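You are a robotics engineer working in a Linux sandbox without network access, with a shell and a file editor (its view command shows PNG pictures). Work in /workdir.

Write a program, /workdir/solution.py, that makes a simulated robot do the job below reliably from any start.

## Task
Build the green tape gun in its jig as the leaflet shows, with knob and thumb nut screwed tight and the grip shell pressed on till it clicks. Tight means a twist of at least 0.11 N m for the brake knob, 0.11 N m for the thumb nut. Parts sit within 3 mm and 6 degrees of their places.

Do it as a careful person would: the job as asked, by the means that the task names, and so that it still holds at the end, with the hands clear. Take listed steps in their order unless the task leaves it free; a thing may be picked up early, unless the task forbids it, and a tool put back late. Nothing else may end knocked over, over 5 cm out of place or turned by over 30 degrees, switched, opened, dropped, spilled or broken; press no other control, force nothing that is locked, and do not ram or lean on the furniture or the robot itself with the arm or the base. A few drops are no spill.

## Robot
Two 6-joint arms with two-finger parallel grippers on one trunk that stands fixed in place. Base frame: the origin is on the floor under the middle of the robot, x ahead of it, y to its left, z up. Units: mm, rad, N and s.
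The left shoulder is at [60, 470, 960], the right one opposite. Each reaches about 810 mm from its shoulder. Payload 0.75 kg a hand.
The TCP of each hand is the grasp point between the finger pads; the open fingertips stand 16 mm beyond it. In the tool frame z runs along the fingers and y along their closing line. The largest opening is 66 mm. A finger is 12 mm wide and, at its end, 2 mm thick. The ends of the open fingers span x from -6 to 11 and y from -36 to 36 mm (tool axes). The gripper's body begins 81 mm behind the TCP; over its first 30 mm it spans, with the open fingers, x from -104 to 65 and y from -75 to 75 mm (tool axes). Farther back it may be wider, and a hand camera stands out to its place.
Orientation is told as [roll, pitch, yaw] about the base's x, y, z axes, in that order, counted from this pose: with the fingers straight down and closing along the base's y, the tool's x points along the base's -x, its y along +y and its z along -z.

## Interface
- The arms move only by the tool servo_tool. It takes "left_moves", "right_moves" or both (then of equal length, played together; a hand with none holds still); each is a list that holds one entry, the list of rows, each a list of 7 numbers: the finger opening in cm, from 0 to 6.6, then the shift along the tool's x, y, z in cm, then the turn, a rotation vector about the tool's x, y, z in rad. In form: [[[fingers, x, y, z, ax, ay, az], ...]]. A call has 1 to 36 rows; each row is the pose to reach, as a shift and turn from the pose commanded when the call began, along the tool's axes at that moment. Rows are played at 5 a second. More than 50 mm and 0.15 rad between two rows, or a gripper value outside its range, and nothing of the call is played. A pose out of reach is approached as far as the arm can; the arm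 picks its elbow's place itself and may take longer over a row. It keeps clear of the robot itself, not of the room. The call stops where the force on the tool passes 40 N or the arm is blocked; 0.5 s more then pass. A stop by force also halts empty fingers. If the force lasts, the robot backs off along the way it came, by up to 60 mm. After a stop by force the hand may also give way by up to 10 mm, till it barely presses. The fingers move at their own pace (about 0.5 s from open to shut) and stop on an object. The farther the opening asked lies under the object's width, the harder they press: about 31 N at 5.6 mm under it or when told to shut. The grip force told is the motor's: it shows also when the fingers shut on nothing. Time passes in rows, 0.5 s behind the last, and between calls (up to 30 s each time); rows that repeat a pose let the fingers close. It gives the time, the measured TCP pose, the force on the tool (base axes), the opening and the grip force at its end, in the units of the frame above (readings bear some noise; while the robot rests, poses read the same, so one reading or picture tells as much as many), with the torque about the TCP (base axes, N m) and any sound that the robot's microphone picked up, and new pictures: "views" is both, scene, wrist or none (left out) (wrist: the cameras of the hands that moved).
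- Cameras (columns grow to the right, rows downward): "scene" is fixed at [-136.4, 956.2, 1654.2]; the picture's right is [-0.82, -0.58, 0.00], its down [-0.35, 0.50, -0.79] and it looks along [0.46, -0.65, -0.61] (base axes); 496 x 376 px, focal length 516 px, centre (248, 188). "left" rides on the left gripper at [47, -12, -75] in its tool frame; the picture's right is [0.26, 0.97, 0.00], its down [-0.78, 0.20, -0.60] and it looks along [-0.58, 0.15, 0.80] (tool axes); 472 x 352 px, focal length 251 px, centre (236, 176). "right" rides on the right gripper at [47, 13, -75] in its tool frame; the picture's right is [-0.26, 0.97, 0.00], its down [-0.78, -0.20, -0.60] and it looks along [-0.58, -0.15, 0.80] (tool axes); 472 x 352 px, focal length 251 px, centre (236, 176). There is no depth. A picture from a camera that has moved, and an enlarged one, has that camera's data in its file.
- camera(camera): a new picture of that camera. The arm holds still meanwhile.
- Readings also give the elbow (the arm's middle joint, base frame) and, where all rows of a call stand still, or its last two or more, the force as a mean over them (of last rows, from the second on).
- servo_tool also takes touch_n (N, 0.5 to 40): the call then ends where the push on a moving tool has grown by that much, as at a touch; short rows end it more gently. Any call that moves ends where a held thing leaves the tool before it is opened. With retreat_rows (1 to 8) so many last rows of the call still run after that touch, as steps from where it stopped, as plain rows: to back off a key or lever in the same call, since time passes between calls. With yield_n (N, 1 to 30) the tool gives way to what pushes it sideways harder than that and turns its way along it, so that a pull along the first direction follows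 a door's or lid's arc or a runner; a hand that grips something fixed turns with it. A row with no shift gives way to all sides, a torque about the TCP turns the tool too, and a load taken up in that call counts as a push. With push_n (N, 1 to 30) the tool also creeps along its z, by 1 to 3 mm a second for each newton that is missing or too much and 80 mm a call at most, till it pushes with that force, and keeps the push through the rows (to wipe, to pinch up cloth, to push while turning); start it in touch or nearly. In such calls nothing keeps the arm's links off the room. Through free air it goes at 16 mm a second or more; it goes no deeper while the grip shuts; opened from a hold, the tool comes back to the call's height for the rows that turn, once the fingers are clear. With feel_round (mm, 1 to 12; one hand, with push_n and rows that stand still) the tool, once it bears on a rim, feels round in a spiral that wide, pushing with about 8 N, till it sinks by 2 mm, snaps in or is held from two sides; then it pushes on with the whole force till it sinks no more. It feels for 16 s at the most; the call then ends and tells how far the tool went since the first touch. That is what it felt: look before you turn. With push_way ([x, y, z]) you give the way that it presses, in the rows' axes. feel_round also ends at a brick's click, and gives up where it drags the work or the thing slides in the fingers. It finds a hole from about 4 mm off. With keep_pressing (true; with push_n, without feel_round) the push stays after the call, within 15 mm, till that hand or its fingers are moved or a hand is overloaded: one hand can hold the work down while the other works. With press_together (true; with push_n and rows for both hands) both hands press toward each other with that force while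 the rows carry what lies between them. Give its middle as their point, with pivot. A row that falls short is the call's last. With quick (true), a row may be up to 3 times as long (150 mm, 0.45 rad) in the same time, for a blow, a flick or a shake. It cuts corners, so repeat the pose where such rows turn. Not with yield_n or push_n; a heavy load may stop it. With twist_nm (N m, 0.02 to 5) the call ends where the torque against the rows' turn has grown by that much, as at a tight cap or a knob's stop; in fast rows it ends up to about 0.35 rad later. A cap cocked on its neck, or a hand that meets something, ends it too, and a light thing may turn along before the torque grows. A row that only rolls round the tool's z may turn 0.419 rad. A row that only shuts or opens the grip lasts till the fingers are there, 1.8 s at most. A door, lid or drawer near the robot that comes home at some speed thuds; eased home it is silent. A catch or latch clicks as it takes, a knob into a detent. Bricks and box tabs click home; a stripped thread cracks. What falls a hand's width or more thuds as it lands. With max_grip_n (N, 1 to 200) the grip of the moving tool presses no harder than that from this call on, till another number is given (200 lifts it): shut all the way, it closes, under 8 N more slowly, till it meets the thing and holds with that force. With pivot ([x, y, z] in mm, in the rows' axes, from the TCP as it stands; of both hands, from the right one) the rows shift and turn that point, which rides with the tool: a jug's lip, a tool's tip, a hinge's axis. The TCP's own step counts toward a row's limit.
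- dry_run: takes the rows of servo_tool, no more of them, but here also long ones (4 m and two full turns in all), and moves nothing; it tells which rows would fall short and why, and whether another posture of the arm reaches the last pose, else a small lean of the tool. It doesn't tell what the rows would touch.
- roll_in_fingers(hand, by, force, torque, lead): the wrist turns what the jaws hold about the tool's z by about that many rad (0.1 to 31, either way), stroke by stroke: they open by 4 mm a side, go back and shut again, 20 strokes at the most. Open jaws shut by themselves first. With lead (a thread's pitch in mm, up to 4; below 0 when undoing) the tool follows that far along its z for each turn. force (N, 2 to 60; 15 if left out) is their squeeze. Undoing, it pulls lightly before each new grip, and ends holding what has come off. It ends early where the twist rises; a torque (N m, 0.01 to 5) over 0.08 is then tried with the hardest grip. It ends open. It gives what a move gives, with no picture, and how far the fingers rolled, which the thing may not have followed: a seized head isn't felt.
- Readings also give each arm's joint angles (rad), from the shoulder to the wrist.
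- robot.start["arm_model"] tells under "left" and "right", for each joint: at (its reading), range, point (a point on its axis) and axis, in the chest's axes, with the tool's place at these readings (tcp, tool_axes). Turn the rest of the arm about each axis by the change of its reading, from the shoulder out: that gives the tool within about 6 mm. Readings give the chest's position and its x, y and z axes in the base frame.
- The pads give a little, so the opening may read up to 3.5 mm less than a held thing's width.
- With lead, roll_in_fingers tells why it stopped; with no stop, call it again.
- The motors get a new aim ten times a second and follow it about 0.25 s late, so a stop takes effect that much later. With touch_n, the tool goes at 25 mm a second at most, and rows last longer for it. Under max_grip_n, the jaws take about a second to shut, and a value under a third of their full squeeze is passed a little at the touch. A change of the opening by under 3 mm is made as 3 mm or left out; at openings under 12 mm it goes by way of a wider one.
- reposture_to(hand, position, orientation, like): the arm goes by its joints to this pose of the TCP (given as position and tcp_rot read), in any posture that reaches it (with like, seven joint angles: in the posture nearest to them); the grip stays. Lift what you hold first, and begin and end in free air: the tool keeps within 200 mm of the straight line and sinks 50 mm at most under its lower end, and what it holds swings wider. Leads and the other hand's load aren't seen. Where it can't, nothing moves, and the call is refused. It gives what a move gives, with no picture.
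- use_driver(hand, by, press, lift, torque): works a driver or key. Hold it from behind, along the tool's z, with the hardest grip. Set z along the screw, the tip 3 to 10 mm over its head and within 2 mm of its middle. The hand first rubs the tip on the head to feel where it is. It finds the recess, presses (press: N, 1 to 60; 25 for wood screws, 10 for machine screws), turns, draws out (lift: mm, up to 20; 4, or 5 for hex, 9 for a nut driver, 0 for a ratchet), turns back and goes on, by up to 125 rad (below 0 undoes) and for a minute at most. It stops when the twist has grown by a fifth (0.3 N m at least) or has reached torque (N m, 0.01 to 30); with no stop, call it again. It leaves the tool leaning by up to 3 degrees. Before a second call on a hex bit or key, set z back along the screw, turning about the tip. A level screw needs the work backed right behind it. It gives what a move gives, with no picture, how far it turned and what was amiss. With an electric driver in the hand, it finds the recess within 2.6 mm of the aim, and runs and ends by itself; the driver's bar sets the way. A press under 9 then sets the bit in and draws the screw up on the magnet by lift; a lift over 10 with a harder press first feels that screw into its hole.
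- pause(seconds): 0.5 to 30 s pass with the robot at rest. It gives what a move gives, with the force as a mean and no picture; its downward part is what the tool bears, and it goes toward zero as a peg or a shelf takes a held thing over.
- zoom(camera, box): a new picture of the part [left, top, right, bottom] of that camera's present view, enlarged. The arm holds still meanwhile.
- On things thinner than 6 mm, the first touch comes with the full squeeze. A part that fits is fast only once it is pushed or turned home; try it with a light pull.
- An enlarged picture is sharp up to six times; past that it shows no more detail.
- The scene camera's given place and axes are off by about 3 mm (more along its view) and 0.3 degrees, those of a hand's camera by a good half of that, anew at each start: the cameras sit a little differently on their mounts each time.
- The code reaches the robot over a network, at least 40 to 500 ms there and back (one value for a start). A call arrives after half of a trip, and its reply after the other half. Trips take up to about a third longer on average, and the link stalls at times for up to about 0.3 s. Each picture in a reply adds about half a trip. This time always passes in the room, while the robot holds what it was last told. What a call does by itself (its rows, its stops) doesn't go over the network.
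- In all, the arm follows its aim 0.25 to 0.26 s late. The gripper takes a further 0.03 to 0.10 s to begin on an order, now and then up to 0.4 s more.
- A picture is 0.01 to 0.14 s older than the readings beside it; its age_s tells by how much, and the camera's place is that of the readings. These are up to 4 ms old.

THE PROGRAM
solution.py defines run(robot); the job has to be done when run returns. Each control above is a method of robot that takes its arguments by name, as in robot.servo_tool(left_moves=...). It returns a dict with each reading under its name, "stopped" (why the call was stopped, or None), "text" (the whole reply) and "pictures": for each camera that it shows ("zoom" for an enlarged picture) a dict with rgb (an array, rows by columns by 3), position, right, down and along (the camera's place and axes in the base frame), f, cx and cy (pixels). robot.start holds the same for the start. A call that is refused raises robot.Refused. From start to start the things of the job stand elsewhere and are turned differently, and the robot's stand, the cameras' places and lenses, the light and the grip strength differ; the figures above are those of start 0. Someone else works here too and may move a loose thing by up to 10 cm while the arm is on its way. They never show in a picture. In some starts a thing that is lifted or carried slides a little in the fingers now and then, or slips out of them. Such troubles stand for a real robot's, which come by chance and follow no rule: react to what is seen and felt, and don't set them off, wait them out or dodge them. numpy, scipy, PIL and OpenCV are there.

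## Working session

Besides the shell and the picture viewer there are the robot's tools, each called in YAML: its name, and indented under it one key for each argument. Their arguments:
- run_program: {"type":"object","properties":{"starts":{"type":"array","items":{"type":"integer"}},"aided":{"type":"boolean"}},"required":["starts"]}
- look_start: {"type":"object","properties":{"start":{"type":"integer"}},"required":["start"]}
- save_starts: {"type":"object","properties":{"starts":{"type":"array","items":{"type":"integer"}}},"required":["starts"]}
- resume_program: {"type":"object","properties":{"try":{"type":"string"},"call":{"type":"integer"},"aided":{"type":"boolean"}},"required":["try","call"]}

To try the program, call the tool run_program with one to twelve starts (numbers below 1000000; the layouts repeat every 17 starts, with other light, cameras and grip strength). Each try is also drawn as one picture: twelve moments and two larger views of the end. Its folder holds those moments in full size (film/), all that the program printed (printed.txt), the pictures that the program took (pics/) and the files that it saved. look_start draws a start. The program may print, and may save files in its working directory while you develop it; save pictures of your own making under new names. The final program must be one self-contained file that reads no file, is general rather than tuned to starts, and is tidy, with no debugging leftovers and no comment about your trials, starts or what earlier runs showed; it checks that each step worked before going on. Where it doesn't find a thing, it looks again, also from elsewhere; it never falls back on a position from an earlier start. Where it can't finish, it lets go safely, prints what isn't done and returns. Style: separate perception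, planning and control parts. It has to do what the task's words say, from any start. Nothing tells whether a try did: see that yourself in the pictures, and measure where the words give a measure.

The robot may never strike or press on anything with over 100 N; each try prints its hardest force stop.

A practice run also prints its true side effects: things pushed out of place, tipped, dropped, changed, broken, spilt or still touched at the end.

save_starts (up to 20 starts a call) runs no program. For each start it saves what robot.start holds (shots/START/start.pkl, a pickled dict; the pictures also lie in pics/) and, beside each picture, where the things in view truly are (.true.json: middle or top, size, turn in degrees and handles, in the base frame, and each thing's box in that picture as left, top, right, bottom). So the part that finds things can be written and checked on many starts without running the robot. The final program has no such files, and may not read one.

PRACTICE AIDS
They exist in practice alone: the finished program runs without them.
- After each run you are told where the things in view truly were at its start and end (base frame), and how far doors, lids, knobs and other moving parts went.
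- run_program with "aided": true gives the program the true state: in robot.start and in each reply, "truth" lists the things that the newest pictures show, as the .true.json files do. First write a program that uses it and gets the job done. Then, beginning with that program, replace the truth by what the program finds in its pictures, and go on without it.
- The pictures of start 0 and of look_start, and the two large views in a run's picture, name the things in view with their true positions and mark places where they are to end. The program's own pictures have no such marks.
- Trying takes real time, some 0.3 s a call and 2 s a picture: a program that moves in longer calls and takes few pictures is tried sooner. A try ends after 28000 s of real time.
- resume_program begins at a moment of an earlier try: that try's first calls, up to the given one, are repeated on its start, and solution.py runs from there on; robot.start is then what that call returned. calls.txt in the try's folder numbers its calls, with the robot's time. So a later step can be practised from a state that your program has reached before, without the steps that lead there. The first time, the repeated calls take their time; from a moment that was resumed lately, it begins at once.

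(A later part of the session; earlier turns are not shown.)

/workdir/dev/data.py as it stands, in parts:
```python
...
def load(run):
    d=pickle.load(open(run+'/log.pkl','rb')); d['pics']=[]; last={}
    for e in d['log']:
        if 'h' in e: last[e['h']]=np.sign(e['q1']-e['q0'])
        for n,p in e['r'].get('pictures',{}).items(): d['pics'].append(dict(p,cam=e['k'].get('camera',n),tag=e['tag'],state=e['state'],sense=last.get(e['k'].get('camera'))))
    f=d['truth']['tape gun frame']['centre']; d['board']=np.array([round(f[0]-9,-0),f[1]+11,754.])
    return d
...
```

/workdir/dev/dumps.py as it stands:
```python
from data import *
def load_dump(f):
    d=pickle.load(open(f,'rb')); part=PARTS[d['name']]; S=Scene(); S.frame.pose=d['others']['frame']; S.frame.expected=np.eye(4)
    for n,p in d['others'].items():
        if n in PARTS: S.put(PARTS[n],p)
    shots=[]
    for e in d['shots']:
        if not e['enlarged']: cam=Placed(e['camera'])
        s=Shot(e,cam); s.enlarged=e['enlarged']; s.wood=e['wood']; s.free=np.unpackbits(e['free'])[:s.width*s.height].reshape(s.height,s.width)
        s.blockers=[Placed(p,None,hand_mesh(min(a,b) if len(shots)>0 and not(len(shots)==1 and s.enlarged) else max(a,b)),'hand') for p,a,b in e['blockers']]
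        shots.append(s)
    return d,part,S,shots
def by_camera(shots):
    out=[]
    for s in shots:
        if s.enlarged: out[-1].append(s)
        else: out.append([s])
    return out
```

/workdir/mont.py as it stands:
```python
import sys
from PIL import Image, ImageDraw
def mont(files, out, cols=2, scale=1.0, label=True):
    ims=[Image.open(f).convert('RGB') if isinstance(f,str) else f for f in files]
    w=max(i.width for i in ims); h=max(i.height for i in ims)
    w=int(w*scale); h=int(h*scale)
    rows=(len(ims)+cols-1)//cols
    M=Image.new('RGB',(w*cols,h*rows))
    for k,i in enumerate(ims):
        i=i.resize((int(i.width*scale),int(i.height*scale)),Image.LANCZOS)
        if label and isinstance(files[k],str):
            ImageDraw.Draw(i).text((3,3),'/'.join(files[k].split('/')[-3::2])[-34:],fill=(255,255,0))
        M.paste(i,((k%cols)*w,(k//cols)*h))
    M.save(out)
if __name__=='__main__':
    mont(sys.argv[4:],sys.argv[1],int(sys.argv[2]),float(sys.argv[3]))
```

```bash
cd /workdir && cat src/45_scene.py src/37_measure.py
```

```text
class Scene:
    """What is known to be where on the table."""

    def __init__(self):
        self.solids = frame_solids()
        self.frame = Placed(np.eye(4), certainty([0.6, 0.6, 0.05], [0.03, 0.03, 0.5]), Mesh(self.solids), "frame")
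        self.fixed = [Placed(np.eye(4), None, BOARD_MESH, "board"), self.frame]
        self.bodies = {body.name: body for body in self.fixed}
        self.clutter = np.zeros((0, 3))

    def put(self, part, pose):
        self.bodies[part.name] = Placed(pose, None, part.mesh, part.name)

    def seat(self, part):
        """The part's place on the frame, which has a little play in its jig."""
        return self.frame.pose @ part.seat

    def note_fitted(self, part):
        """A fitted part that has next to no play is from now on one of the frame's landmarks."""
        if part.name in CLOSE_FITS:
            self.put(part, self.seat(part))
            self.solids += [solid.moved(part.seat) for solid in part_solids()[part.name]]
            self.frame.mesh = Mesh(self.solids)

    def others(self, name=None):
        return [body for body in self.bodies.values() if body.name != name]

    def clouds(self, without=None):
        """Points on everything that stands above the table and the board."""
        clouds = [apply(body.pose, body.mesh.cloud) for body in self.others(without) if body.name != "board"]
        return clouds + [BOARD_MESH.cloud[BOARD_MESH.cloud[:, 2] > 1], self.clutter]

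    def note_surroundings(self, shots):
        """Find the leaflet, which the search for parts has to leave out."""
        leaflet = find_leaflet(shots)
        if leaflet is not None:
            self.bodies[leaflet.name] = leaflet

    def note_clutter(self, shots):
        """Put walls round the unknown things that stand beside the board."""
        plan = find_clutter(shots, self.others())
        plan[np.ix_(np.abs(PLAN_X) < BOARD[0] / 2 + 25, np.abs(PLAN_Y) < BOARD[1] / 2 + 25)] = 0
        plan[PLAN_X < 0] = 0
        rows, columns = np.nonzero(plan - cv2.erode(plan, disc(3)))
        outline = np.c_[PLAN_X[rows], PLAN_Y[columns]]
        self.clutter = np.concatenate([level(outline, z) for z in np.arange(TABLE_TOP, 80, 6)])


class Eyes:
    """Takes pictures with the hands' cameras and works out where they were taken from."""

    def __init__(self, robot, calibration, scene):
        self.robot, self.calibration, self.scene = robot, calibration, scene
        self.woods = {side: np.array([5.0, 0.05, 0.25]) for side in SIDES}

    def trace(self, *what):
        pass

    def picture(self, side):
        return self.robot.camera(camera=side)["pictures"][side]

    def enlarged(self, side, shot, focus, radius):
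        """A zoom on the ball round the focus, or None if it fills the picture anyway."""
        size = np.array([shot.width, shot.height])
        half = size / size[1] * max(shot.f * radius / np.linalg.norm(focus - shot.camera.pose[:3, 3]), size[1] / 10)
        if half[1] > 0.38 * size[1]:
            return None
        centre = np.clip(shot.pixels(focus), half, size - half)
        box = np.round(np.r_[centre - half, centre + half]).astype(int).tolist()
        return self.robot.zoom(camera=side, box=box)["pictures"]["zoom"]

    def shot(self, side, picture, camera, width):
        shot = Shot(picture, camera)
        shot.cover([solid.moved(inverse(self.calibration.mounts[side].pose)) for solid in finger_solids(width)])
        shot.wood = self.woods[side]
        return shot

    def register(self, side, joints, shots):
        """Fit the shots' common camera to the board and the frame; True if they showed well."""
        camera, frame, fixed = shots[0].camera, self.scene.frame, self.scene.fixed
        before = frame.pose

        def placing(start, handicap):
            camera.pose, frame.pose = start, before
            return support_of(fit(shots[:1], fixed, self.scene.others(), 8)) - handicap, camera.pose, frame.pose

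        doubt = np.degrees(np.sqrt(np.trace(np.linalg.inv(camera.prior)[3:, 3:])))
        if doubt > 2:
            swing_camera(shots[0], fixed, min(7, 2.5 * doubt))
        placings = [placing(camera.pose, 0)]
        if placings[0][0] < 0.78:
            camera.pose, frame.pose = camera.expected, before
            placings += [placing(start, 0.015) for start in likely_cameras(shots[0], fixed, 3)]
        support, camera.pose, frame.pose = max(placings, key=lambda entry: entry[0])
        traces = fit(shots, fixed, self.scene.others(), 4)
        enough = 0.55 if support == placings[0][0] else 0.64
        if max(support, support_of(traces)) < enough or sum(len(trace.ids) for trace in traces) < 40:
            camera.pose, frame.pose = camera.expected, before
            return False
        surprise = difference(camera.pose, camera.expected)
        if surprise @ camera.prior @ surprise > 80 and support > 0.7:
            self.calibration.loosen(3, 0.7)
        self.calibration.learn(side, joints, camera)
        return True

    def orient(self, views):
        """Learn the cameras' mounts and the board's place from a first tour; no shots if it was not found."""
        for side in SIDES:
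            own = [(picture, width) for hand, picture, _, width in views if hand == side]
            fit_mount(self.calibration.mounts[side], own)
            tints = [self.shot(side, picture, None, width).wood_tint() for picture, width in own]
            tints = [tint for tint in tints if tint is not None]
            if tints:
                self.woods[side] = np.median(tints, axis=0)
        board = find_board([self.shot(side, picture, self.calibration.camera(side, joints), width)
                            for side, picture, joints, width in views])
        if board is None:
            return []
        self.calibration.anchor(self.calibration.board @ board)
        shots = self.placed_shots(views)
        return shots if len(self.calibration.sightings) >= len(views) / 2 else []

    def placed_shots(self, views):
        """Shots of a tour's views, each fitted to the work where that shows in it."""
        shots = [self.shot(side, picture, None, width) for side, picture, _, width in views]
        unplaced = list(zip(shots, views))[::-1]
        for _ in range(2):
            for entry in list(unplaced):
                shot, (side, _, joints, _) = entry
                shot.camera = self.calibration.camera(side, joints)
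                if self.register(side, joints, [shot]):
                    unplaced.remove(entry)
        for shot in shots:
            shot.camera.prior = None
        return shots

    def has_in_view(self, arm, point):
        x, y, z = apply(inverse(arm.pose @ self.calibration.mounts[arm.side].pose), point)
        return bool(z < 330 and abs(x) < 0.7 * z and abs(y) < 0.62 * z)

    def sight(self, arm, blockers, focus, radius):
        """Shots from where the arm is, enlarged round the focus too, and whether they could be fitted to the work."""
        side = arm.side
        camera = self.calibration.camera(side, arm.joints)
        shots = [self.shot(side, self.picture(side), camera, arm.width)]
        zoom = self.enlarged(side, shots[0], focus, radius)
        if zoom is not None:
            shots.append(self.shot(side, zoom, camera, arm.width))
            shots[1].enlarged = True
        for shot in shots:
            shot.blockers = list(blockers)
        placed = self.register(side, arm.joints, shots)
        if not placed and len(edges_in_view(shots[0], self.scene.fixed, 120)[0]) > 120:
            self.calibration.loosen(7, 1.5)
            camera.prior = self.calibration.camera(side, arm.joints).prior
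            placed = self.register(side, arm.joints, shots)
        self.trace(side, placed, camera)
        return shots, placed

    def look(self, blockers, focus, radius):
        """Shots from the arms, given with what blocks their views; tells the arms where they truly are."""
        sights = [self.sight(arm, blockers[arm], focus, radius) for arm in blockers]
        every = [shot for shots, _ in sights for shot in shots]
        if sum(placed for _, placed in sights) > 1:
            fit(every, self.scene.fixed, self.scene.others(), 3)
        for arm, (shots, placed) in zip(blockers, sights):
            camera = shots[0].camera
            doubt = camera.spread if placed else np.linalg.inv(camera.prior)
            camera.play, camera.prior = np.linalg.inv(doubt + np.linalg.inv(certainty(0.25, 0.02))), None
            arm.seen_from(camera.pose)
        for shot in every:
            shot.blockers = [body for body in shot.blockers if body.name not in PARTS]
        return every
# ======================================================================
# Perception: measuring a part from close by
# ======================================================================

Match = namedtuple("Match", "pose support score eye")


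def is_sure(match):
    return match.support > 0.5 and match.score > 0


def is_possible(part, pose):
    """Whether the part would be neither under the floor nor inside the frame's handle, which looks like the shell."""
    x, y, z = apply(inverse(HANDLE) @ pose, part.mesh.centre)
    return headroom(apply(pose, part.mesh.corners)).min() > -9 and not (abs(x) < 56 and abs(y) < 16 and z < 0)


def refit(part, pose, shots, others, spread, reach=14):
    """The part's pose near the given one; the cameras give within their play so that their views can agree."""
    body = Placed(pose, spread, part.mesh, part.name)
    cameras = [shot.camera for shot in shots if not shot.enlarged]
    for camera in cameras:
        camera.expected, camera.prior = camera.pose, camera.play if len(cameras) > 1 else None
    fit([shot for shot in shots if not shot.enlarged], [body], others, reach, 200)
    traces = fit(shots, [body], others, 5, 300)
    score, eye = appraise(part, body, shots, others)[0], cameras[0].pose
    for camera in cameras:
        camera.pose, camera.prior = camera.expected, None
    if not is_possible(part, body.pose):
        return Match(body.pose, 0.0, -np.inf, eye)
    supports = [support_of([trace for trace in traces if trace.shot.camera is camera]) for camera in cameras]
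    return Match(body.pose, min(filter(None, supports), default=0.0), score / part.mesh.radius / len(shots), eye)


def best_match(matches):
    return max(matches, key=lambda match: match.score)


def either_way(part, match, shots, others):
    """The match, unless the part end over end fits clearly better."""
    rivals = [refit(part, body.pose, shots, others, certainty(2.5, 3), 8) for body in look_alikes(part, Placed(match.pose))]
    return best_match([match] + [rival for rival in rivals if rival.score > max(1.08 * match.score, match.score) + 0.1])


def measure_lying(part, pose, shots, others):
    """A part that should lie at the pose, though it may be the other way up or have been moved."""
    match = either_way(part, refit(part, pose, shots, others, certainty(2.5, 3)), shots, others)
    centre = apply(pose, part.mesh.centre)
    if match.support < 0.72:
        match = best_match([match, match_near(part, pose, centre, shots, others)])
    if match.support < 0.72 or np.linalg.norm(apply(match.pose, part.mesh.centre) - centre) > 10:
        for place in likely_places(part, shots, others, 2):
            if 15 < np.linalg.norm((place - centre)[:2]) < 130:
                rival = match_near(part, pose, place, shots, others)
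                match = rival if rival.support > 0.66 and rival.score > max(1.25 * match.score, 0) else match
    pose = levelled(part, match.pose, 8)
    flat = match if pose is None else refit(part, pose, shots, others, certainty(2.5, [0.4, 0.4, 3]), 6)
    return flat if flat.support > match.support - 0.04 else match


def match_near(part, pose, place, shots, others):
    """The best match round a place; where the part's ends look alike, it is taken to be turned as in the pose."""
    body = search_fully(part, shots, place, others, 18)[2]
    body = min([body] + look_alikes(part, body), key=lambda body: gap(nearest_equivalent(part, body.pose, pose), pose)[1])
    return either_way(part, refit(part, body.pose, shots, others, certainty(2.5, 3), 6), shots, others)


def measure_held(part, hand, held, width, shots, others):
    """A held part, which may have slid along the fingers or swung between them."""
    matches = [refit(part, hand @ held, shots, others, certainty(2.5, 6))]
    if matches[0].support < 0.72:
        pinch = rigid(None, FINGERTIP - 5 * UP)
        slides = grid(np.arange(-16, 17, 2), [0], np.arange(-12, 21, 2)) @ hand[:3, :3].T
        poses = [hand @ pinch @ rigid(rot_y(swing)) @ inverse(pinch) @ start
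                 for start in (held, squared(part, held)) for swing in range(-90, 91, 6)]
        ranked = rank_turns(part, shots, [(pose[:3, :3], apply(pose, part.mesh.centre) + slides) for pose in poses], 2.0)
        matches += [refit(part, rigid(turn, centre - turn @ part.mesh.centre), shots, others, certainty(2.5, 6), 8)
                    for _, turn, centre in ranked[:3]]
    match = best_match(matches)
    if match.support < 0.6:
        match = either_way(part, match, shots, others)
    return match if is_pinched(part, inverse(hand) @ match.pose, width) else match._replace(support=0.0, score=-np.inf)


def is_pinched(part, held, width):
    """Whether both pads would be near the part's surface."""
    pads = [FINGERTIP + grid([0], [side * width / 2], [0, -6, -12, -18]) for side in (1, -1)]
    return all(cKDTree(apply(held, part.mesh.cloud)).query(pad)[0].min() < 7 for pad in pads)


def squared(part, held):
    """The held part turned about the pinch until its nearest faces lie flat on the pads."""
    closing = held[1, :3]
    faces = [UP, unit(closing * [1, 1, 0])] if part.round else np.eye(3)
    face = max(faces, key=lambda face: abs(face @ closing))
    pinch = rigid(None, FINGERTIP - 5 * UP)
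    turn = rotation_between(held[:3, :3] @ face * np.sign(face @ closing), [0, 1, 0])
    return pinch @ rigid(turn) @ inverse(pinch) @ held


def measure_offered(part, pose, shots, others):
    """A part in the other hand, whose place is known to some millimetres only."""
    shifts = grid(*[np.arange(-9, 9.1, 1.5)] * 3)
    centre = apply(pose, part.mesh.centre)
    shift = rank_turns(part, shots, [(pose[:3, :3], centre + shifts)], 2.0)[0][2] - centre
    match = best_match(refit(part, shifted(pose, offset), shots, others, certainty(3, 3), 10) for offset in (np.zeros(3), shift))
    return match if match.support > 0.6 else either_way(part, match, shots, others)


def measure_seated(part, seat, shots, others):
    """A part that should be on its post, at whatever height."""
    heights = np.outer(np.arange(-2, ENTRY[part.name] - part.seat[2, 3] + 2), UP)
    centre = apply(seat, part.mesh.centre)
    rise = rank_turns(part, shots, [(seat[:3, :3], centre + heights)], 1.6)[0][2] - centre
    return best_match(refit(part, shifted(seat, offset), shots, others, certainty([0.7, 0.7, 3], 2), 6)
                      for offset in (np.zeros(3), rise))
```

```bash
cd /workdir/runs/035_start103/pics && python3 /workdir/mont.py /tmp/m.png 4 0.66 791_right.png 792_zoom.png 794_right.png 795_zoom.png 805_right.png 806_zoom.png 808_right.png 809_zoom.png 823_right.png 824_zoom.png 826_right.png 827_zoom.png 840_right.png 843_right.png 853_right.png 854_zoom.png
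```

```text
(no output)
```

View /tmp/m.png

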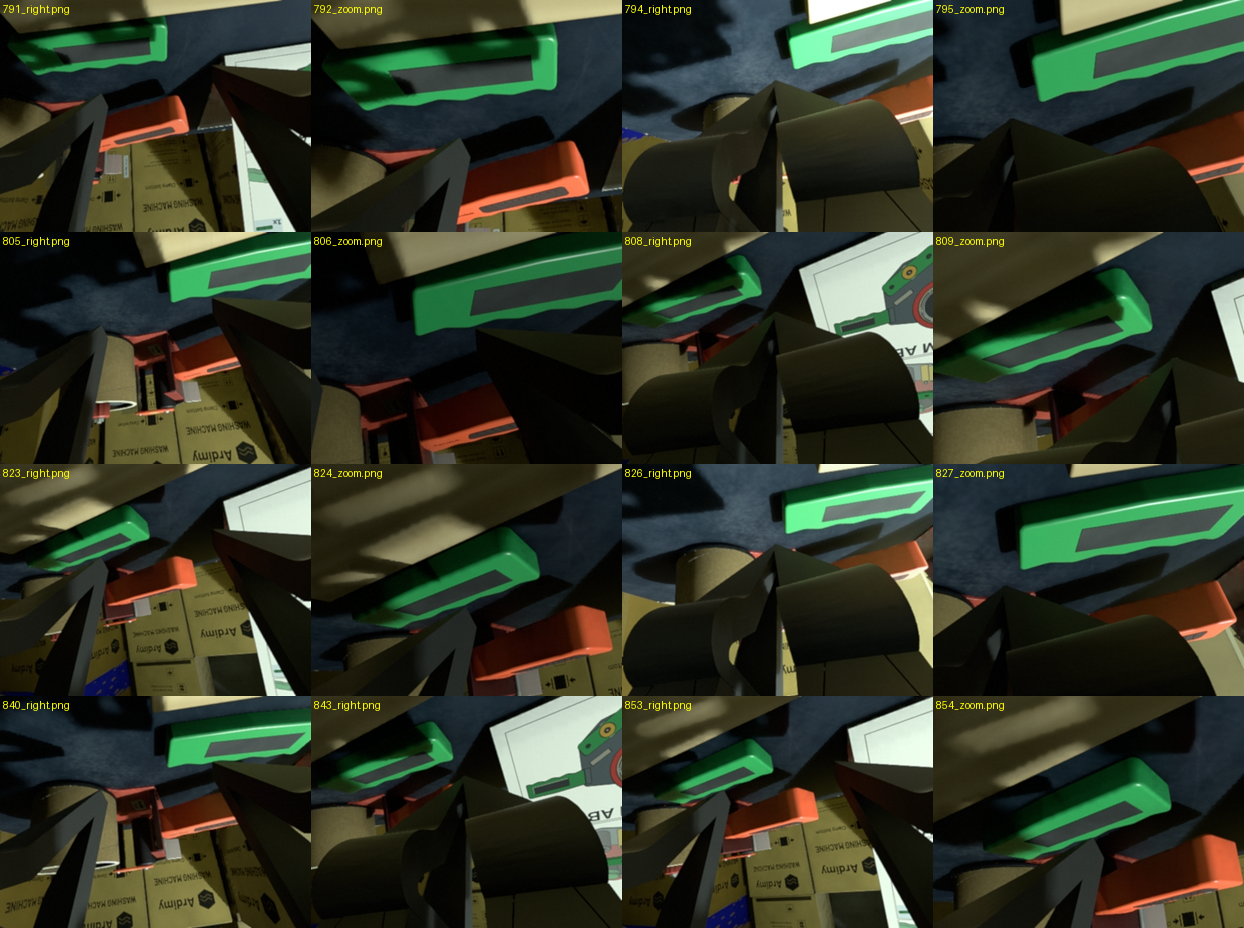

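```bash
cd /workdir/runs/035_start103/pics && python3 /workdir/mont.py /tmp/m.png 3 0.9 775_right.png 782_right.png 783_zoom.png 791_right.png 000_scene.png 000_right.png; cd /workdir; ls dev shots | tr '\n' ' '; head -50 dev/s1.py; grep -n "BOARD =\|TABLE_TOP =" -A1 src/*.py
```

```text
dev: __pycache__ ba.py c1.py c2.py c3.py c4.py c5.py c6.py c7.py c8.py c9.py cams.pkl colours.pkl data.py devsol.py drive.py dumps.py dv.py e1.py e2.py e3.py e4.py ed.py g1.py g2.py g3.py harness.py k.py labels.pkl ld.py p1.py p2.py p3.py p4.py p5.py p6.py p7.py p8.py par.json pm.py q1.py q2.py q3.py q4.py q5.py r1.py raw.py replay.py s1.py sag.py sol.py src_bak1 src_bak2 src_bak3 src_bak4 src_bak5 src_bak6 src_bak7 survey.pkl t1.py t2.py t3.py t4.py t5.py t6.py t7.py t8.py trace.txt v1.py v2.py worlds.pkl x1.py x2.py  shots: 0 1 10 11 12 13 14 15 16 2 3 4 5 6 7 8 9 """relative accuracy of part against post, on dumps in which the part is on its post"""
from dumps import *
import sys
SOL=part_solids(); ORDER=list(PARTS)
def grown(name,keep):
    return Mesh(frame_solids()+[s.moved(PARTS[n].seat) for n in ORDER[:ORDER.index(name)] if n in keep for s in SOL[n]])
cache={}
def redo(f,keep,joint):
    d,part,S,shots=load_dump(f)
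    key=(part.name,keep)
    if key not in cache: cache[key]=grown(part.name,keep)
    S.frame.mesh=cache[key]
    for n in keep:
        if ORDER.index(n)<ORDER.index(part.name): S.bodies.pop(n,None)
    body=Placed(d['pose'],None,part.mesh,part.name); hands=[s.blockers for s in shots]
    for s in shots: s.blockers=s.blockers+[body]
    sup=[]
    for g in by_camera(shots):
        g[0].camera.prior=certainty(2.5,.7)
        fit(g[:1],S.fixed,S.others(part.name),8); sup.append(support_of(fit(g,S.fixed,S.others(part.name),4)))
    if joint: fit(shots,S.fixed,S.others(part.name),3)
    for g in by_camera(shots):
        c=g[0].camera; doubt=c.spread if c.spread is not None else np.linalg.inv(c.prior); c.play,c.prior=np.linalg.inv(doubt+np.linalg.inv(certainty(.25,.02))),None
    for s,h in zip(shots,hands): s.blockers=h
    m=refit(part,d['pose'],shots,S.others(part.name),certainty(2.5,6))
    return off(part,m.pose,S.frame.pose),sup,S.frame.pose
def off(part,pose,frame):
    seat=nearest_equivalent(part,frame@part.seat,pose); return mouth_of(part,pose)-mouth_of(part,seat)
if __name__=='__main__':
    names=sys.argv[1].split(','); res={}
    for f in sorted(glob.glob('/workdir/runs/02[678]_*/v*.pkl')):
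        g=glob.glob(f[:-4]+'a_held_*')
        if not g or g[0].split('_')[-1][:-4] not in names or 'start51' in f: continue
        d=pickle.load(open(f,'rb')); part=PARTS[d['name']]
        o=off(part,d['pose'],d['others']['frame'])
        if not(np.hypot(*o[:2])<4 and mouth_of(part,d['pose'])[2]<ENTRY[part.name]-2): continue
        K=('hub','knob','guide','rubber','cheek','nut')
        r=[redo(f,(),False),redo(f,(),True),redo(f,K,True)]
        print(f[14:-4],part.name,len(d['shots']),o[:2],*[x[0][:2] for x in r],np.round(r[0][1],2).tolist(),np.round(r[2][1],2).tolist(),flush=True)
        res.setdefault(part.name,[]).append([o[:2]]+[x[0][:2] for x in r])
    for n,v in res.items(): v=np.array(v); print(n,len(v),'rms',np.sqrt((v**2).sum(2).mean(0)).round(2).tolist(),'mean',v.mean(0).round(2).tolist())
src/25_models.py:1:BOARD = (260.0, 700.0, 14.0)
src/25_models.py-2-BOARD_TOP = 754.0
--
src/35_search.py:5:TABLE_TOP = -BOARD[2]
src/35_search.py-6-PLAN_STEP = 4.0
```

View /tmp/m.png

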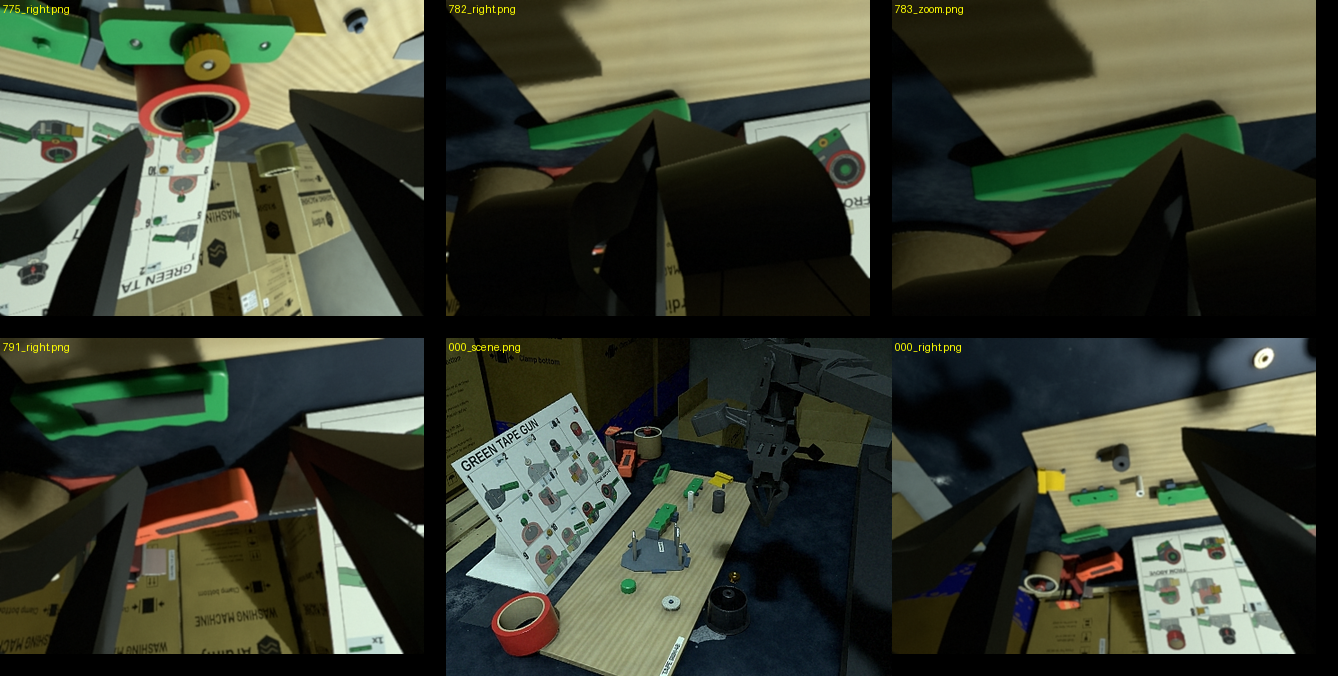

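```bash
cd /workdir && python3 - <<'E'
import json,glob
for s in range(17):
    seen={}
    for f in glob.glob(f'shots/{s}/pics/*.true.json'):
        d=json.load(open(f))
        items=d if isinstance(d,list) else d.get('things',d)
        for t in (items if isinstance(items,list) else []):
            seen[t['name']]=t
    if s==0: print(list(seen.values())[0])
    g=lambda n:(seen[n].get('middle') or seen[n].get('centre'),seen[n].get('turn',seen[n].get('yaw')),seen[n].get('tilt')) if n in seen else None
    print(s,g('tape gun board'),'shell',g('grip shell'),'guide',g('guide roller'))
E
cat dev/p4.py | head -40; cat dev/data.py | head -60
```

```text
{'name': 'felt washer', 'centre': [430.0, 275.0, 765.0], 'size': [34.0, 34.0, 4.0], 'yaw': -90.0, 'tilt': 0, 'foot_top_z': [763.0, 767.0], 'box': [285, 152, 303, 169]}
0 ([505.0, 100.0, 757.0], -90.0, 0) shell ([603.0, -262.0, 759.0], -112.0, 12) guide ([662.0, -123.0, 747.0], -94.0, 90)
1 ([555.0, -50.0, 757.0], -90.0, 0) shell ([692.0, -360.0, 759.0], 102.0, 25) guide ([557.0, -212.0, 780.0], -115.0, 0)
2 ([505.0, 0.0, 757.0], -90.0, 0) shell ([600.0, -255.0, 761.0], -90.0, 0) guide ([442.0, -192.0, 780.0], -17.0, 0)
3 ([505.0, 0.0, 757.0], -90.0, 0) shell ([614.0, -294.0, 761.0], -61.0, 0) guide ([445.0, -225.0, 780.0], -90.0, 0)
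4 ([555.0, -50.0, 757.0], -90.0, 0) shell ([670.0, -336.0, 761.0], -34.0, 0) guide ([495.0, -275.0, 780.0], -90.0, 0)
5 ([505.0, 50.0, 757.0], -90.0, 0) shell ([646.0, -242.0, 757.0], -84.0, 26) guide ([519.0, -111.0, 780.0], -34.0, 0)
6 ([555.0, -50.0, 757.0], -90.0, 0) shell ([650.0, -305.0, 761.0], -90.0, 0) guide ([516.0, -240.0, 780.0], 79.0, 0)
7 ([555.0, -50.0, 757.0], -90.0, 0) shell ([635.0, -419.0, 757.0], -1.0, 90) guide ([501.0, -260.0, 780.0], 93.0, 0)
8 ([505.0, 100.0, 757.0], -90.0, 0) shell ([632.0, -229.0, 761.0], 131.0, 0) guide ([552.0, -80.0, 780.0], 14.0, 0)
9 ([555.0, -50.0, 757.0], -90.0, 0) shell ([654.0, -398.0, 761.0], 107.0, 0) guide ([625.0, -232.0, 780.0], 52.0, 0)
10 ([555.0, 50.0, 757.0], -90.0, 0) shell ([502.0, -313.0, 755.0], -1.0, 32) guide ([659.0, -129.0, 780.0], -20.0, 0)
11 ([555.0, 0.0, 757.0], -90.0, 0) shell ([674.0, -258.0, 761.0], -14.0, 0) guide ([653.0, -123.0, 780.0], -83.0, 0)
12 ([555.0, -50.0, 757.0], -90.0, 0) shell ([664.0, -384.0, 761.0], -177.0, 0) guide ([540.0, -273.0, 780.0], -180.0, 0)
13 ([555.0, -50.0, 757.0], -90.0, 0) shell ([666.0, -374.0, 761.0], -110.0, 0) guide ([582.0, -208.0, 780.0], -103.0, 0)
14 ([555.0, 50.0, 757.0], -90.0, 0) shell ([700.0, -288.0, 755.0], -102.0, 33) guide ([535.0, -166.0, 780.0], 20.0, 0)
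15 ([555.0, -50.0, 757.0], -90.0, 0) shell ([667.0, -283.0, 761.0], -109.0, 0) guide ([710.0, -186.0, 761.0], 36.0, 66)
16 ([555.0, -50.0, 757.0], -90.0, 0) shell ([503.0, -408.0, 760.0], -127.0, 13) guide ([539.0, -202.0, 780.0], 103.0, 0)
from p2 import *
import sys
lays=[int(a) for a in sys.argv[1].split(',')] if len(sys.argv)>1 and sys.argv[1]!='all' else sorted({int(r.split('start')[1])%17 for r in W})
names=sys.argv[2].split(',') if len(sys.argv)>2 else list(PARTS)
for lay in lays:
    out=[]
    for n in names:
        t=time.process_time(); Pl,pose,o,so,board=world(lay,n); part=PARTS[n]; steps=[]
        for _ in range(3):
            pose=right_way_up(part,pose); Pl.may_flip=pose[2,2]<.7; pick=Pl.route(part,pose,o,so,lambda p:0)
            if pick is None:
                sh=Pl.nudge(part,pose,o,so); steps.append(f"{sh and ('DRAG' if sh.presses else 'SHOVE')}{sh and np.round(sh.legs)[:,:2].tolist()}")
                if sh is None: break
                pose=sh.result; o=Obstacles([so.tree.data,apply(pose,part.mesh.cloud)]); continue
            steps.append(pick.side[0].upper()+('*' if pick.grasp.cost>=1 and not any(pick.grasp is g for g in GRASPS[n]) else '')+('' if any(pick.grasp is g for g in GRASPS[n]+SPARE_GRASPS[n]) else '~')+(f'<{pick.cost:.0f}>' if pick.cost>8 else '')); side,g=pick.side,pick.grasp
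            for _ in range(3):
                mv=Pl.next_move(side,part,g,so)
                if mv is None:
                    ld=Pl.lay_down(side,part,g,so); mv=('set down',ld) if np.isfinite(ld.cost) else None; steps.append(f'aside{angle_between((ld.pose@inverse(g.pose))[:3,2],UP):.0f}' if mv else 'STUCK'); break
                steps.append({'seat':'s','hand over':'h','set down':'d'}[mv[0]]+(f'<{mv[1].cost:.0f}>' if mv[1].cost>10 else ''))
                if mv[0]!='hand over': break
                side,g=mv[1].taking.side,mv[1].taking.grasp
            if mv is None or mv[0]!='set down':
                if mv and mv[0]=='seat': steps.append(f'{Pl.calibration.joints(side,mv[1].pose)[2]-.2:.1f}')
                break
            pose=mv[1].pose@inverse(g.pose); o=Obstacles([so.tree.data,apply(pose,part.mesh.cloud)])
        out.append(f"{n[:3]}:{''.join(steps)}({time.process_time()-t:.0f})")
    print(lay,' '.join(out),flush=True)
from sol import *
import pickle,glob,time,sys
from PIL import Image
sys.path.insert(0,'/workdir')
from mont import mont
np.set_printoptions(precision=1,suppress=True,linewidth=200)
NAMES={'washer':'felt washer','hub':'tape hub','roll':'red tape roll','knob':'brake knob','guide':'guide roller','rubber':'rubber roller','wiper':'tape wiper','cheek':'cheek plate','nut':'thumb nut','shell':'grip shell'}
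RUNS=sorted(glob.glob('/workdir/runs/00[89]*'))
def reading(L,st,h): return L.solve(rigid(Rotation.from_euler('xyz',st[h+'_tcp_rot']).as_matrix()@TOOL_DOWN,st[h+'_position']))
def load(run):
    d=pickle.load(open(run+'/log.pkl','rb')); d['pics']=[]; last={}
    for e in d['log']:
        if 'h' in e: last[e['h']]=np.sign(e['q1']-e['q0'])
        for n,p in e['r'].get('pictures',{}).items(): d['pics'].append(dict(p,cam=e['k'].get('camera',n),tag=e['tag'],state=e['state'],sense=last.get(e['k'].get('camera'))))
    f=d['truth']['tape gun frame']['centre']; d['board']=np.array([round(f[0]-9,-0),f[1]+11,754.])
    return d
def overlay(shot,bodies,others=(),scale=1,g=.8):
    im=cv2.resize((255*(np.clip(np.exp(shot.log)-18,0,255)/255)**g).astype('uint8'),None,fx=scale,fy=scale,interpolation=cv2.INTER_CUBIC)
    for b in bodies:
        ids=visible_edges(shot,b,list(bodies)+list(others),spacing=3,limit=3000)[0]
        for p in shot.project(apply(shot.relative(b),b.mesh.points[ids])):
            x,y=np.round((p+.5)*scale-.5).astype(int); w=2 if scale>1.5 else 1; im[y:y+w,x:x+w]=(255,0,255)
    return Image.fromarray(im)

def pose_error(part,a,b):
    out=[]
    for t in part.twins:
        c=b@t; d=np.linalg.norm(apply(a,part.mesh.centre)-apply(c,part.mesh.centre))
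        out.append((angle_between(a[:3,2],c[:3,2]) if part.round else gap(a,c)[1],d))
    return min(out)[::-1]
def shots(P):
    S=[]
    for p in P:
        s=Shot(p,Placed(p['pose'])); s.cover([x.moved(inverse(p['mount'])) for x in finger_solids(p['state'][p['cam']+'_grip_width'])]); S.append(s)
    for h in SIDES:
        w=np.median([t for t in (s.wood_tint() for s,p in zip(S,P) if p['cam']==h) if t is not None],0)
        for s,p in zip(S,P):
            if p['cam']==h: s.wood=w
    return S
FRAME_MESH=Mesh(frame_solids())
```

```bash
cd /workdir && ls runs | grep -E "start(1|18|35|52)$"; for r in $(ls runs | grep -E "start(18|35|52)$"); do echo == $r; grep -n "shell" runs/$r/trace.txt 2>/dev/null| cut -c1-220 | head -40; done; cat dev/p2.py | head -40
```

```text
004_start1
005_start1
008_start18
023_start35
024_start35
025_start35
026_start52
== 008_start18
== 023_start35
3:[28 47s] found shell [ 139.  -310.6    1.9]
20:== checkpoint shell call 28 cpu 53 ([555.0, -50.0], -90.0)
22:[30 81s] seen shell v1 sup 0.81 sc 4.7 [ 134.7 -311.4    1.3] tilt 23 ([137, -310, 5], 25, 102) n1
23:[33 86s] at grasp shell right [-0.8  0.  -1.8] 9.1 0
24:[35 88s] shut shell 33.8 32.51694
25:!! shell: slipped out of the fingers
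26:[63 139s] found shell [ 168.8 -290.    -6.6]
28:[66 160s] seen shell v2 sup 0.50 sc 0.6 [ 167.6 -291.4   -5.2] tilt 169 ([169, -292, -7], 180, 109) n2
30:[68 160s] seen shell v3 sup 0.57 sc 1.1 [ 163.2 -291.7   -4.3] tilt 170 ([169, -292, -7], 180, 109) n2
31:[70 174s] seen shell v4 sup 0.77 sc 3.8 [ 169.6 -293.    -7.6] tilt 176 ([169, -292, -7], 180, 109) n1
32:!! shell: no hand can take it as it seems to lie
33:[97 236s] found shell [ 169.3 -290.8   -7.6]
34:[99 253s] seen shell v5 sup 0.85 sc 3.8 [ 169.3 -292.8   -7.1] tilt 177 ([169, -292, -7], 180, 109) n1
36:[103 261s] at grasp shell right [  7.1  -3.3 -18.2] 10.3 0
37:!! shell: the fingers missed it
38:!! shell: no hand can take it as it seems to lie
39:[131 319s] found shell [ 170.2 -291.2   -7.4]
40:!! shell: no hand can take it as it seems to lie
41:[157 377s] found shell [ 168.9 -289.5   -7.5]
42:[160 392s] seen shell v6 sup 0.84 sc 3.5 [ 169.4 -292.9   -7.1] tilt 178 ([169, -292, -7], 180, 109) n2
43:[166 402s] at grasp shell right [  8.1  -3.5 -18.6] 10.5 0
44:!! shell: the fingers missed it
45:!! LEFT ['shell'] calls 167 cpu 137
== 024_start35
3:[28 47s] found shell [ 138.3 -310.5    2.3]
20:== checkpoint shell call 28 cpu 58 ([555.0, -50.0], -90.0)
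21:[31 80s] seen shell v1 sup 0.73 sc 7.3 [ 134.8 -308.5    7.7] tilt 25 ([137, -310, 5], 25, 102) n2
22:[34 102s] seen shell v2 sup 0.74 sc 5.4 [ 138.9 -309.3    4.3] tilt 159 ([137, -310, 5], 25, 102) n2
23:[37 114s] seen shell v3 sup 0.71 sc 5.0 [ 139.  -309.2    3.7] tilt 158 ([137, -310, 5], 25, 102) n2
24:[40 122s] shoved shell [24.5  5.1  0. ] [-0.6 -1.4 -1.2] [-5.8 -1.7  0.8]
25:[45 126s] seen shell v4 sup 0.79 sc 9.0 [ 152.4 -308.9   -5.7] tilt 1 ([154, -309, -7], 0, 88) n2
26:[48 135s] seen shell v5 sup 0.75 sc 9.6 [ 152.2 -309.6   -5.3] tilt 1 ([154, -309, -7], 0, 88) n2
27:[52 145s] shoved shell [ 1.9 50.   0. ] [ 0.2  1.5 -1. ] [-6.2 -0.8  1.6]
28:[57 150s] seen shell v6 sup 0.75 sc 8.0 [ 154.  -259.7   -5.1] tilt 1 ([156, -259, -7], 0, 88) n2
29:[60 156s] seen shell v7 sup 0.76 sc 9.7 [ 153.7 -259.6   -4.8] tilt 0 ([156, -259, -7], 0, 88) n2
30:[63 164s] shoved shell [ 3.3 49.9  0. ] [ 0.1  2.2 -1.7] [-7.7 -2.   1.8]
31:[68 168s] seen shell v8 sup 0.74 sc 8.6 [ 154.4 -209.7   -4.4] tilt 1 ([157, -210, -7], 0, 90) n2
32:[71 175s] seen shell v9 sup 0.75 sc 8.7 [ 155.6 -209.7   -5.5] tilt 0 ([157, -210, -7], 0, 90) n2
33:[75 185s] shoved shell [ 1.1 50.   0. ] [ 0.   1.6 -0.6] [-6.3 -2.2  1.7]
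34:[80 190s] seen shell v10 sup 0.71 sc 6.8 [ 153.1 -158.5   -5.3] tilt 0 ([155, -159, -7], 0, 95) n2
35:[83 198s] seen shell v11 sup 0.73 sc 7.3 [ 153.2 -159.    -5.6] tilt 1 ([155, -159, -7], 0, 95) n2
36:[89 211s] shoved shell [-3.2 49.9  0. ] [1.  1.1 0.5] [-8.  -2.5  1.6]
37:[94 216s] seen shell v12 sup 0.72 sc 5.3 [ 150.9 -106.1   -6. ] tilt 0 ([152, -106, -7], 0, 96) n2
38:[97 221s] seen shell v13 sup 0.76 sc 8.5 [ 149.3 -106.3   -4.8] tilt 1 ([152, -106, -7], 0, 96) n2
39:[100 228s] shoved shell [-2.2 24.9  0. ] [-1.2  1.4 -2.2] [-7.1 -4.1  1.1]
40:[105 232s] seen shell v14 sup 0.76 sc 8.6 [148.8 -80.1  -5. ] tilt 1 ([151, -80, -7], 0, 95) n2
41:[108 237s] seen shell v15 sup 0.74 sc 7.4 [150.  -80.   -5.7] tilt 1 ([151, -80, -7], 0, 95) n2
42:[122 262s] shoved shell [-1.7 24.9  0. ] [-1.2 -1.1 -2.8] [-4.2 -1.7  1.8]
43:[127 267s] seen shell v16 sup 0.73 sc 6.0 [149.6 -50.4  -5.7] tilt 1 ([151, -51, -7], 0, 95) n2
44:[130 271s] seen shell v17 sup 0.72 sc 7.0 [149.4 -50.1  -5.7] tilt 1 ([151, -51, -7], 0, 95) n2
45:[133 278s] shoved shell [-1.9 24.9  0. ] [-4.8  6.6 -3.8] [-6.1 -5.   3.6]
46:[138 283s] seen shell v18 sup 0.73 sc 6.5 [148.9 -30.3  -5.2] tilt 0 ([151, -31, -7], 0, 95) n2
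47:!! shell: no hand can take it as it seems to lie
48:[165 335s] found shell [148.7 -30.4  -7.1]
49:!! shell: no hand can take it as it seems to lie
50:[191 404s] found shell [150.5 -28.9  -8.6]
51:!! shell: no hand can take it as it seems to lie
52:[217 467s] found shell [149.7 -29.5  -6.9]
53:!! LEFT ['shell'] calls 217 cpu 181
== 025_start35
3:[28 47s] found shell [ 138.4 -310.3    2. ]
13:[31 80s] seen shell v1 sup 0.74 sc 9.8 [ 134.  -310.1    2.6] tilt 24 ([137, -310, 5], 25, 102) n2
20:[45 99s] seen shell v2 sup 0.74 sc 5.3 [ 116.9 -289.8   18.3] tilt 30 ([140, -307, 3], 28, 95) n1
== 026_start52
3:[28 48s] found shell [ 138.6 -310.9    3. ]
308:== checkpoint shell call 682 cpu 181 ([556.0, -51.0], -90.0)
309:[687 1625s] seen shell v59 sup 0.72 sc 4.0 [ 146.5 -309.4   -0.4] tilt 22 ([138, -309, 4], 24, 101) n2
311:[689 1639s] seen shell v60 sup 0.68 sc 2.7 [ 143.3 -312.8   -0.5] tilt 22 ([138, -309, 4], 24, 101) n1
312:[693 1651s] nudged shell [array([-10.3,  34.5,   0. ])] False [ 150.9 -355.3    5.3] [ 5.7 -0.9 -0.5]
314:[698 1656s] seen shell v61 sup 0.82 sc 4.8 [ 137.7 -290.4    4.2] tilt 31 ([137, -289, 4], 31, 95) n1
315:[701 1668s] seen shell v62 sup 0.78 sc 5.1 [ 133.3 -288.2    7.8] tilt 31 ([137, -289, 4], 31, 95) n2
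316:[704 1680s] seen shell v63 sup 0.83 sc 5.5 [ 132.2 -288.6    7.7] tilt 32 ([137, -289, 4], 31, 95) n2
317:[708 1690s] nudged shell [array([60.2,  9.8,  0. ])] False [ 156.3 -241.7   13.9] [-4.1 -1.2  1.1]
318:[714 1696s] seen shell v64 sup 0.76 sc 9.2 [ 156.8 -288.9   -6.1] tilt 0 ([156, -289, -7], 0, 84) n2
319:[717 1710s] seen shell v65 sup 0.78 sc 10.4 [ 157.5 -290.    -6.8] tilt 0 ([156, -289, -7], 0, 84) n2
320:[722 1721s] nudged shell [array([ 4.6, 35.7,  0. ])] False [ 153.7 -321.9   -3.1] [-6.2 -1.3  1. ]
321:[728 1727s] seen shell v66 sup 0.75 sc 8.8 [ 159.4 -262.6   -6.6] tilt 0 ([159, -262, -7], 0, 87) n2
322:[731 1740s] seen shell v67 sup 0.72 sc 9.0 [ 159.6 -263.1   -6.8] tilt 0 ([159, -262, -7], 0, 87) n2
323:[738 1758s] nudged shell [array([   0, -150,    0]), array([-70,   0,   0])] True [  92.6 -414.3    3.9] [ 5.  -1.2  1.6]
324:[744 1764s] seen shell v68 sup 0.79 sc 9.8 [ 104.2 -403.3   -6.7] tilt 0 ([103, -403, -7], 0, 49) n2
325:[747 1778s] seen shell v69 sup 0.80 sc 7.8 [ 102.3 -405.4   -3.4] tilt 1 ([103, -403, -7], 0, 49) n2
326:[750 1784s] at grasp shell right [-0.4 -0.  -1.3] 1.8 0.0
327:[752 1787s] shut shell 32.0 33
329:[754 1789s] held shell v70 sup 0.80 sc 6.9 [ 102.7 -404.1   29.9] tilt 3 ([102, -404, 31], 0, 49) n1 in [ 4.2  0.9 17.1] w 32.0
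330:[754 1789s] move shell right set down
331:[759 1802s] held shell v71 sup 0.72 sc 5.9 [-106.7 -260.    38.9] tilt 4 ([-107, -260, 38], 3, 90) n3 in [ 3.2  0.6 18.7] w 32.0
332:[767 1822s] seen shell v72 sup 0.80 sc 9.2 [-106.3 -261.2    8.1] tilt 0 ([-106, -261, 7], 0, 90) n2
333:[770 1828s] at grasp shell right [0.8 0.4 1.1] 1.2 0.0
334:[772 1830s] shut shell 32.2 33
335:[774 1832s] held shell v73 sup 0.79 sc 7.5 [-108.5 -262.7   46. ] tilt 5 ([-108, -262, 46], 0, 90) n1 in [ 2.2 -0.7 13.2] w 32.2
336:[774 1832s] move shell right seat
337:[781 1854s] held shell v74 sup 0.65 sc 5.3 [ 44.8 -73.7  45.7] tilt 2 ([43, -74, 45], 5, -90) n3 in [ 2.4  0.4 14.4] w 32.2
338:[781 1854s] line up shell [-4.3  0.1 -0.6] 2.5
339:[787 1861s] held shell v75 sup 0.67 sc 5.4 [ 40.4 -74.3  47.1] tilt 1 ([39, -74, 47], 3, -90) n3 in [ 2.3  0.7 13.8] w 32.2
340:[787 1861s] line up shell [ 0.4  0.9 -2. ] 0.8
341:[790 1868s] lower shell 0 [-0.1  0.   2.4] [-3.4 -1.1  3. ]
342:[793 1874s] lower shell 3 [-0.6  0.4  2.2] [-6.4 -1.5  2.5]
343:[794 1876s] lower shell 6 [-0.7 -0.3  1.4] [1.4 1.6 6.1]
344:[796 1878s] lower shell 9 [-0.9 -0.6  0.9] [3.2 2.5 9.1]
345:[800 1879s] held shell v76 sup 0.64 sc 4.6 [ 41.  -73.5  38.5] tilt 3 ([39, -73, 39], 2, -92) n3 in [ 2.3  0.5 14.1] w 32.2
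347:[804 1899s] held shell v77 sup 0.62 sc 4.5 [ 42.9 -71.6  36.7] tilt 4 ([41, -71, 37], 1, -90) n3 in [ 2.4  0.5 13.9] w 32.2
348:[806 1904s] lower shell 0 [0.2 0.6 4.8] [5.5 2.3 1.1]
349:[809 1910s] lower shell 3 [-0.4  1.2  4.7] [-5.7 -2.1  3.6]
350:[810 1911s] lower shell 6 [0.1 0.7 3.9] [ 5.5  1.7 11.6]
from data import *
Lb=pickle.load(open('labels.pkl','rb')); W=pickle.load(open('worlds.pkl','rb'))
def world(lay,n):
    run=[r for r in W if int(r.split('start')[1])%17==lay][0]; lp,lc,cl,board,st=W[run]
    C=Calibration(st); C.anchor(rigid(None,board)); Pl=Planner(C)
    leaf=apply(lp,Mesh([Solid(lc[:6].reshape(2,3,3),'paper',False)]).cloud); names=list(PARTS)
    bodies={m:PARTS[m].seat if names.index(m)<names.index(n) else Lb[run][m] for m in PARTS}
    cl_=[BOARD_MESH.cloud[BOARD_MESH.cloud[:,2]>1],FRAME_MESH.cloud,leaf]+[apply(bodies[m],PARTS[m].mesh.cloud) for m in PARTS if m!=n]
    return Pl,bodies[n],Obstacles(cl_+[apply(bodies[n],PARTS[n].mesh.cloud)]),Obstacles(cl_),board
if __name__=='__main__':
  for lay,n in((0,'guide'),(0,'wiper'),(10,'wiper'),(1,'shell'),(5,'shell'),(7,'shell'),(14,'shell'),(4,'shell'),(10,'shell'),(4,'knob')):
    Pl,pose,o,so,board=world(lay,n); part=PARTS[n]; G=GRASPS[n]
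    P=(equivalents(part,pose)@np.array([g.pose for g in G])[:,None]).reshape(-1,4,4); ok=np.isfinite(Pl.strain('right',P))&(P[:,2,2]<-.3)
    c=apply(pose,part.mesh.centre); print(lay,n,'centre',c,'dist',np.linalg.norm((c+board)[:2]-[60,-470]).round(),'radial',np.degrees(np.arctan2(c[1]+board[1]+470,c[0]+board[0]-60)).round(),'x',pose[:3,0],'z',pose[:3,2],'IK ok',ok.sum(), 'lift ok',np.isfinite(Pl.strain('right',shifted(P[ok],UP*45))).sum())
    w=np.repeat([g.width for g in G],len(P)//len(G))[ok]
    if ok.any(): print('    best clearance',np.sort([o.clearance(p[None],hand_cloud(int(min(66,x+10))))[0] for p,x in zip(P[ok],w)])[::-1][:5], 'seat',[round(min(s.cost for s in Pl.seatings(h,part,G,so)),1) for h in SIDES])
```

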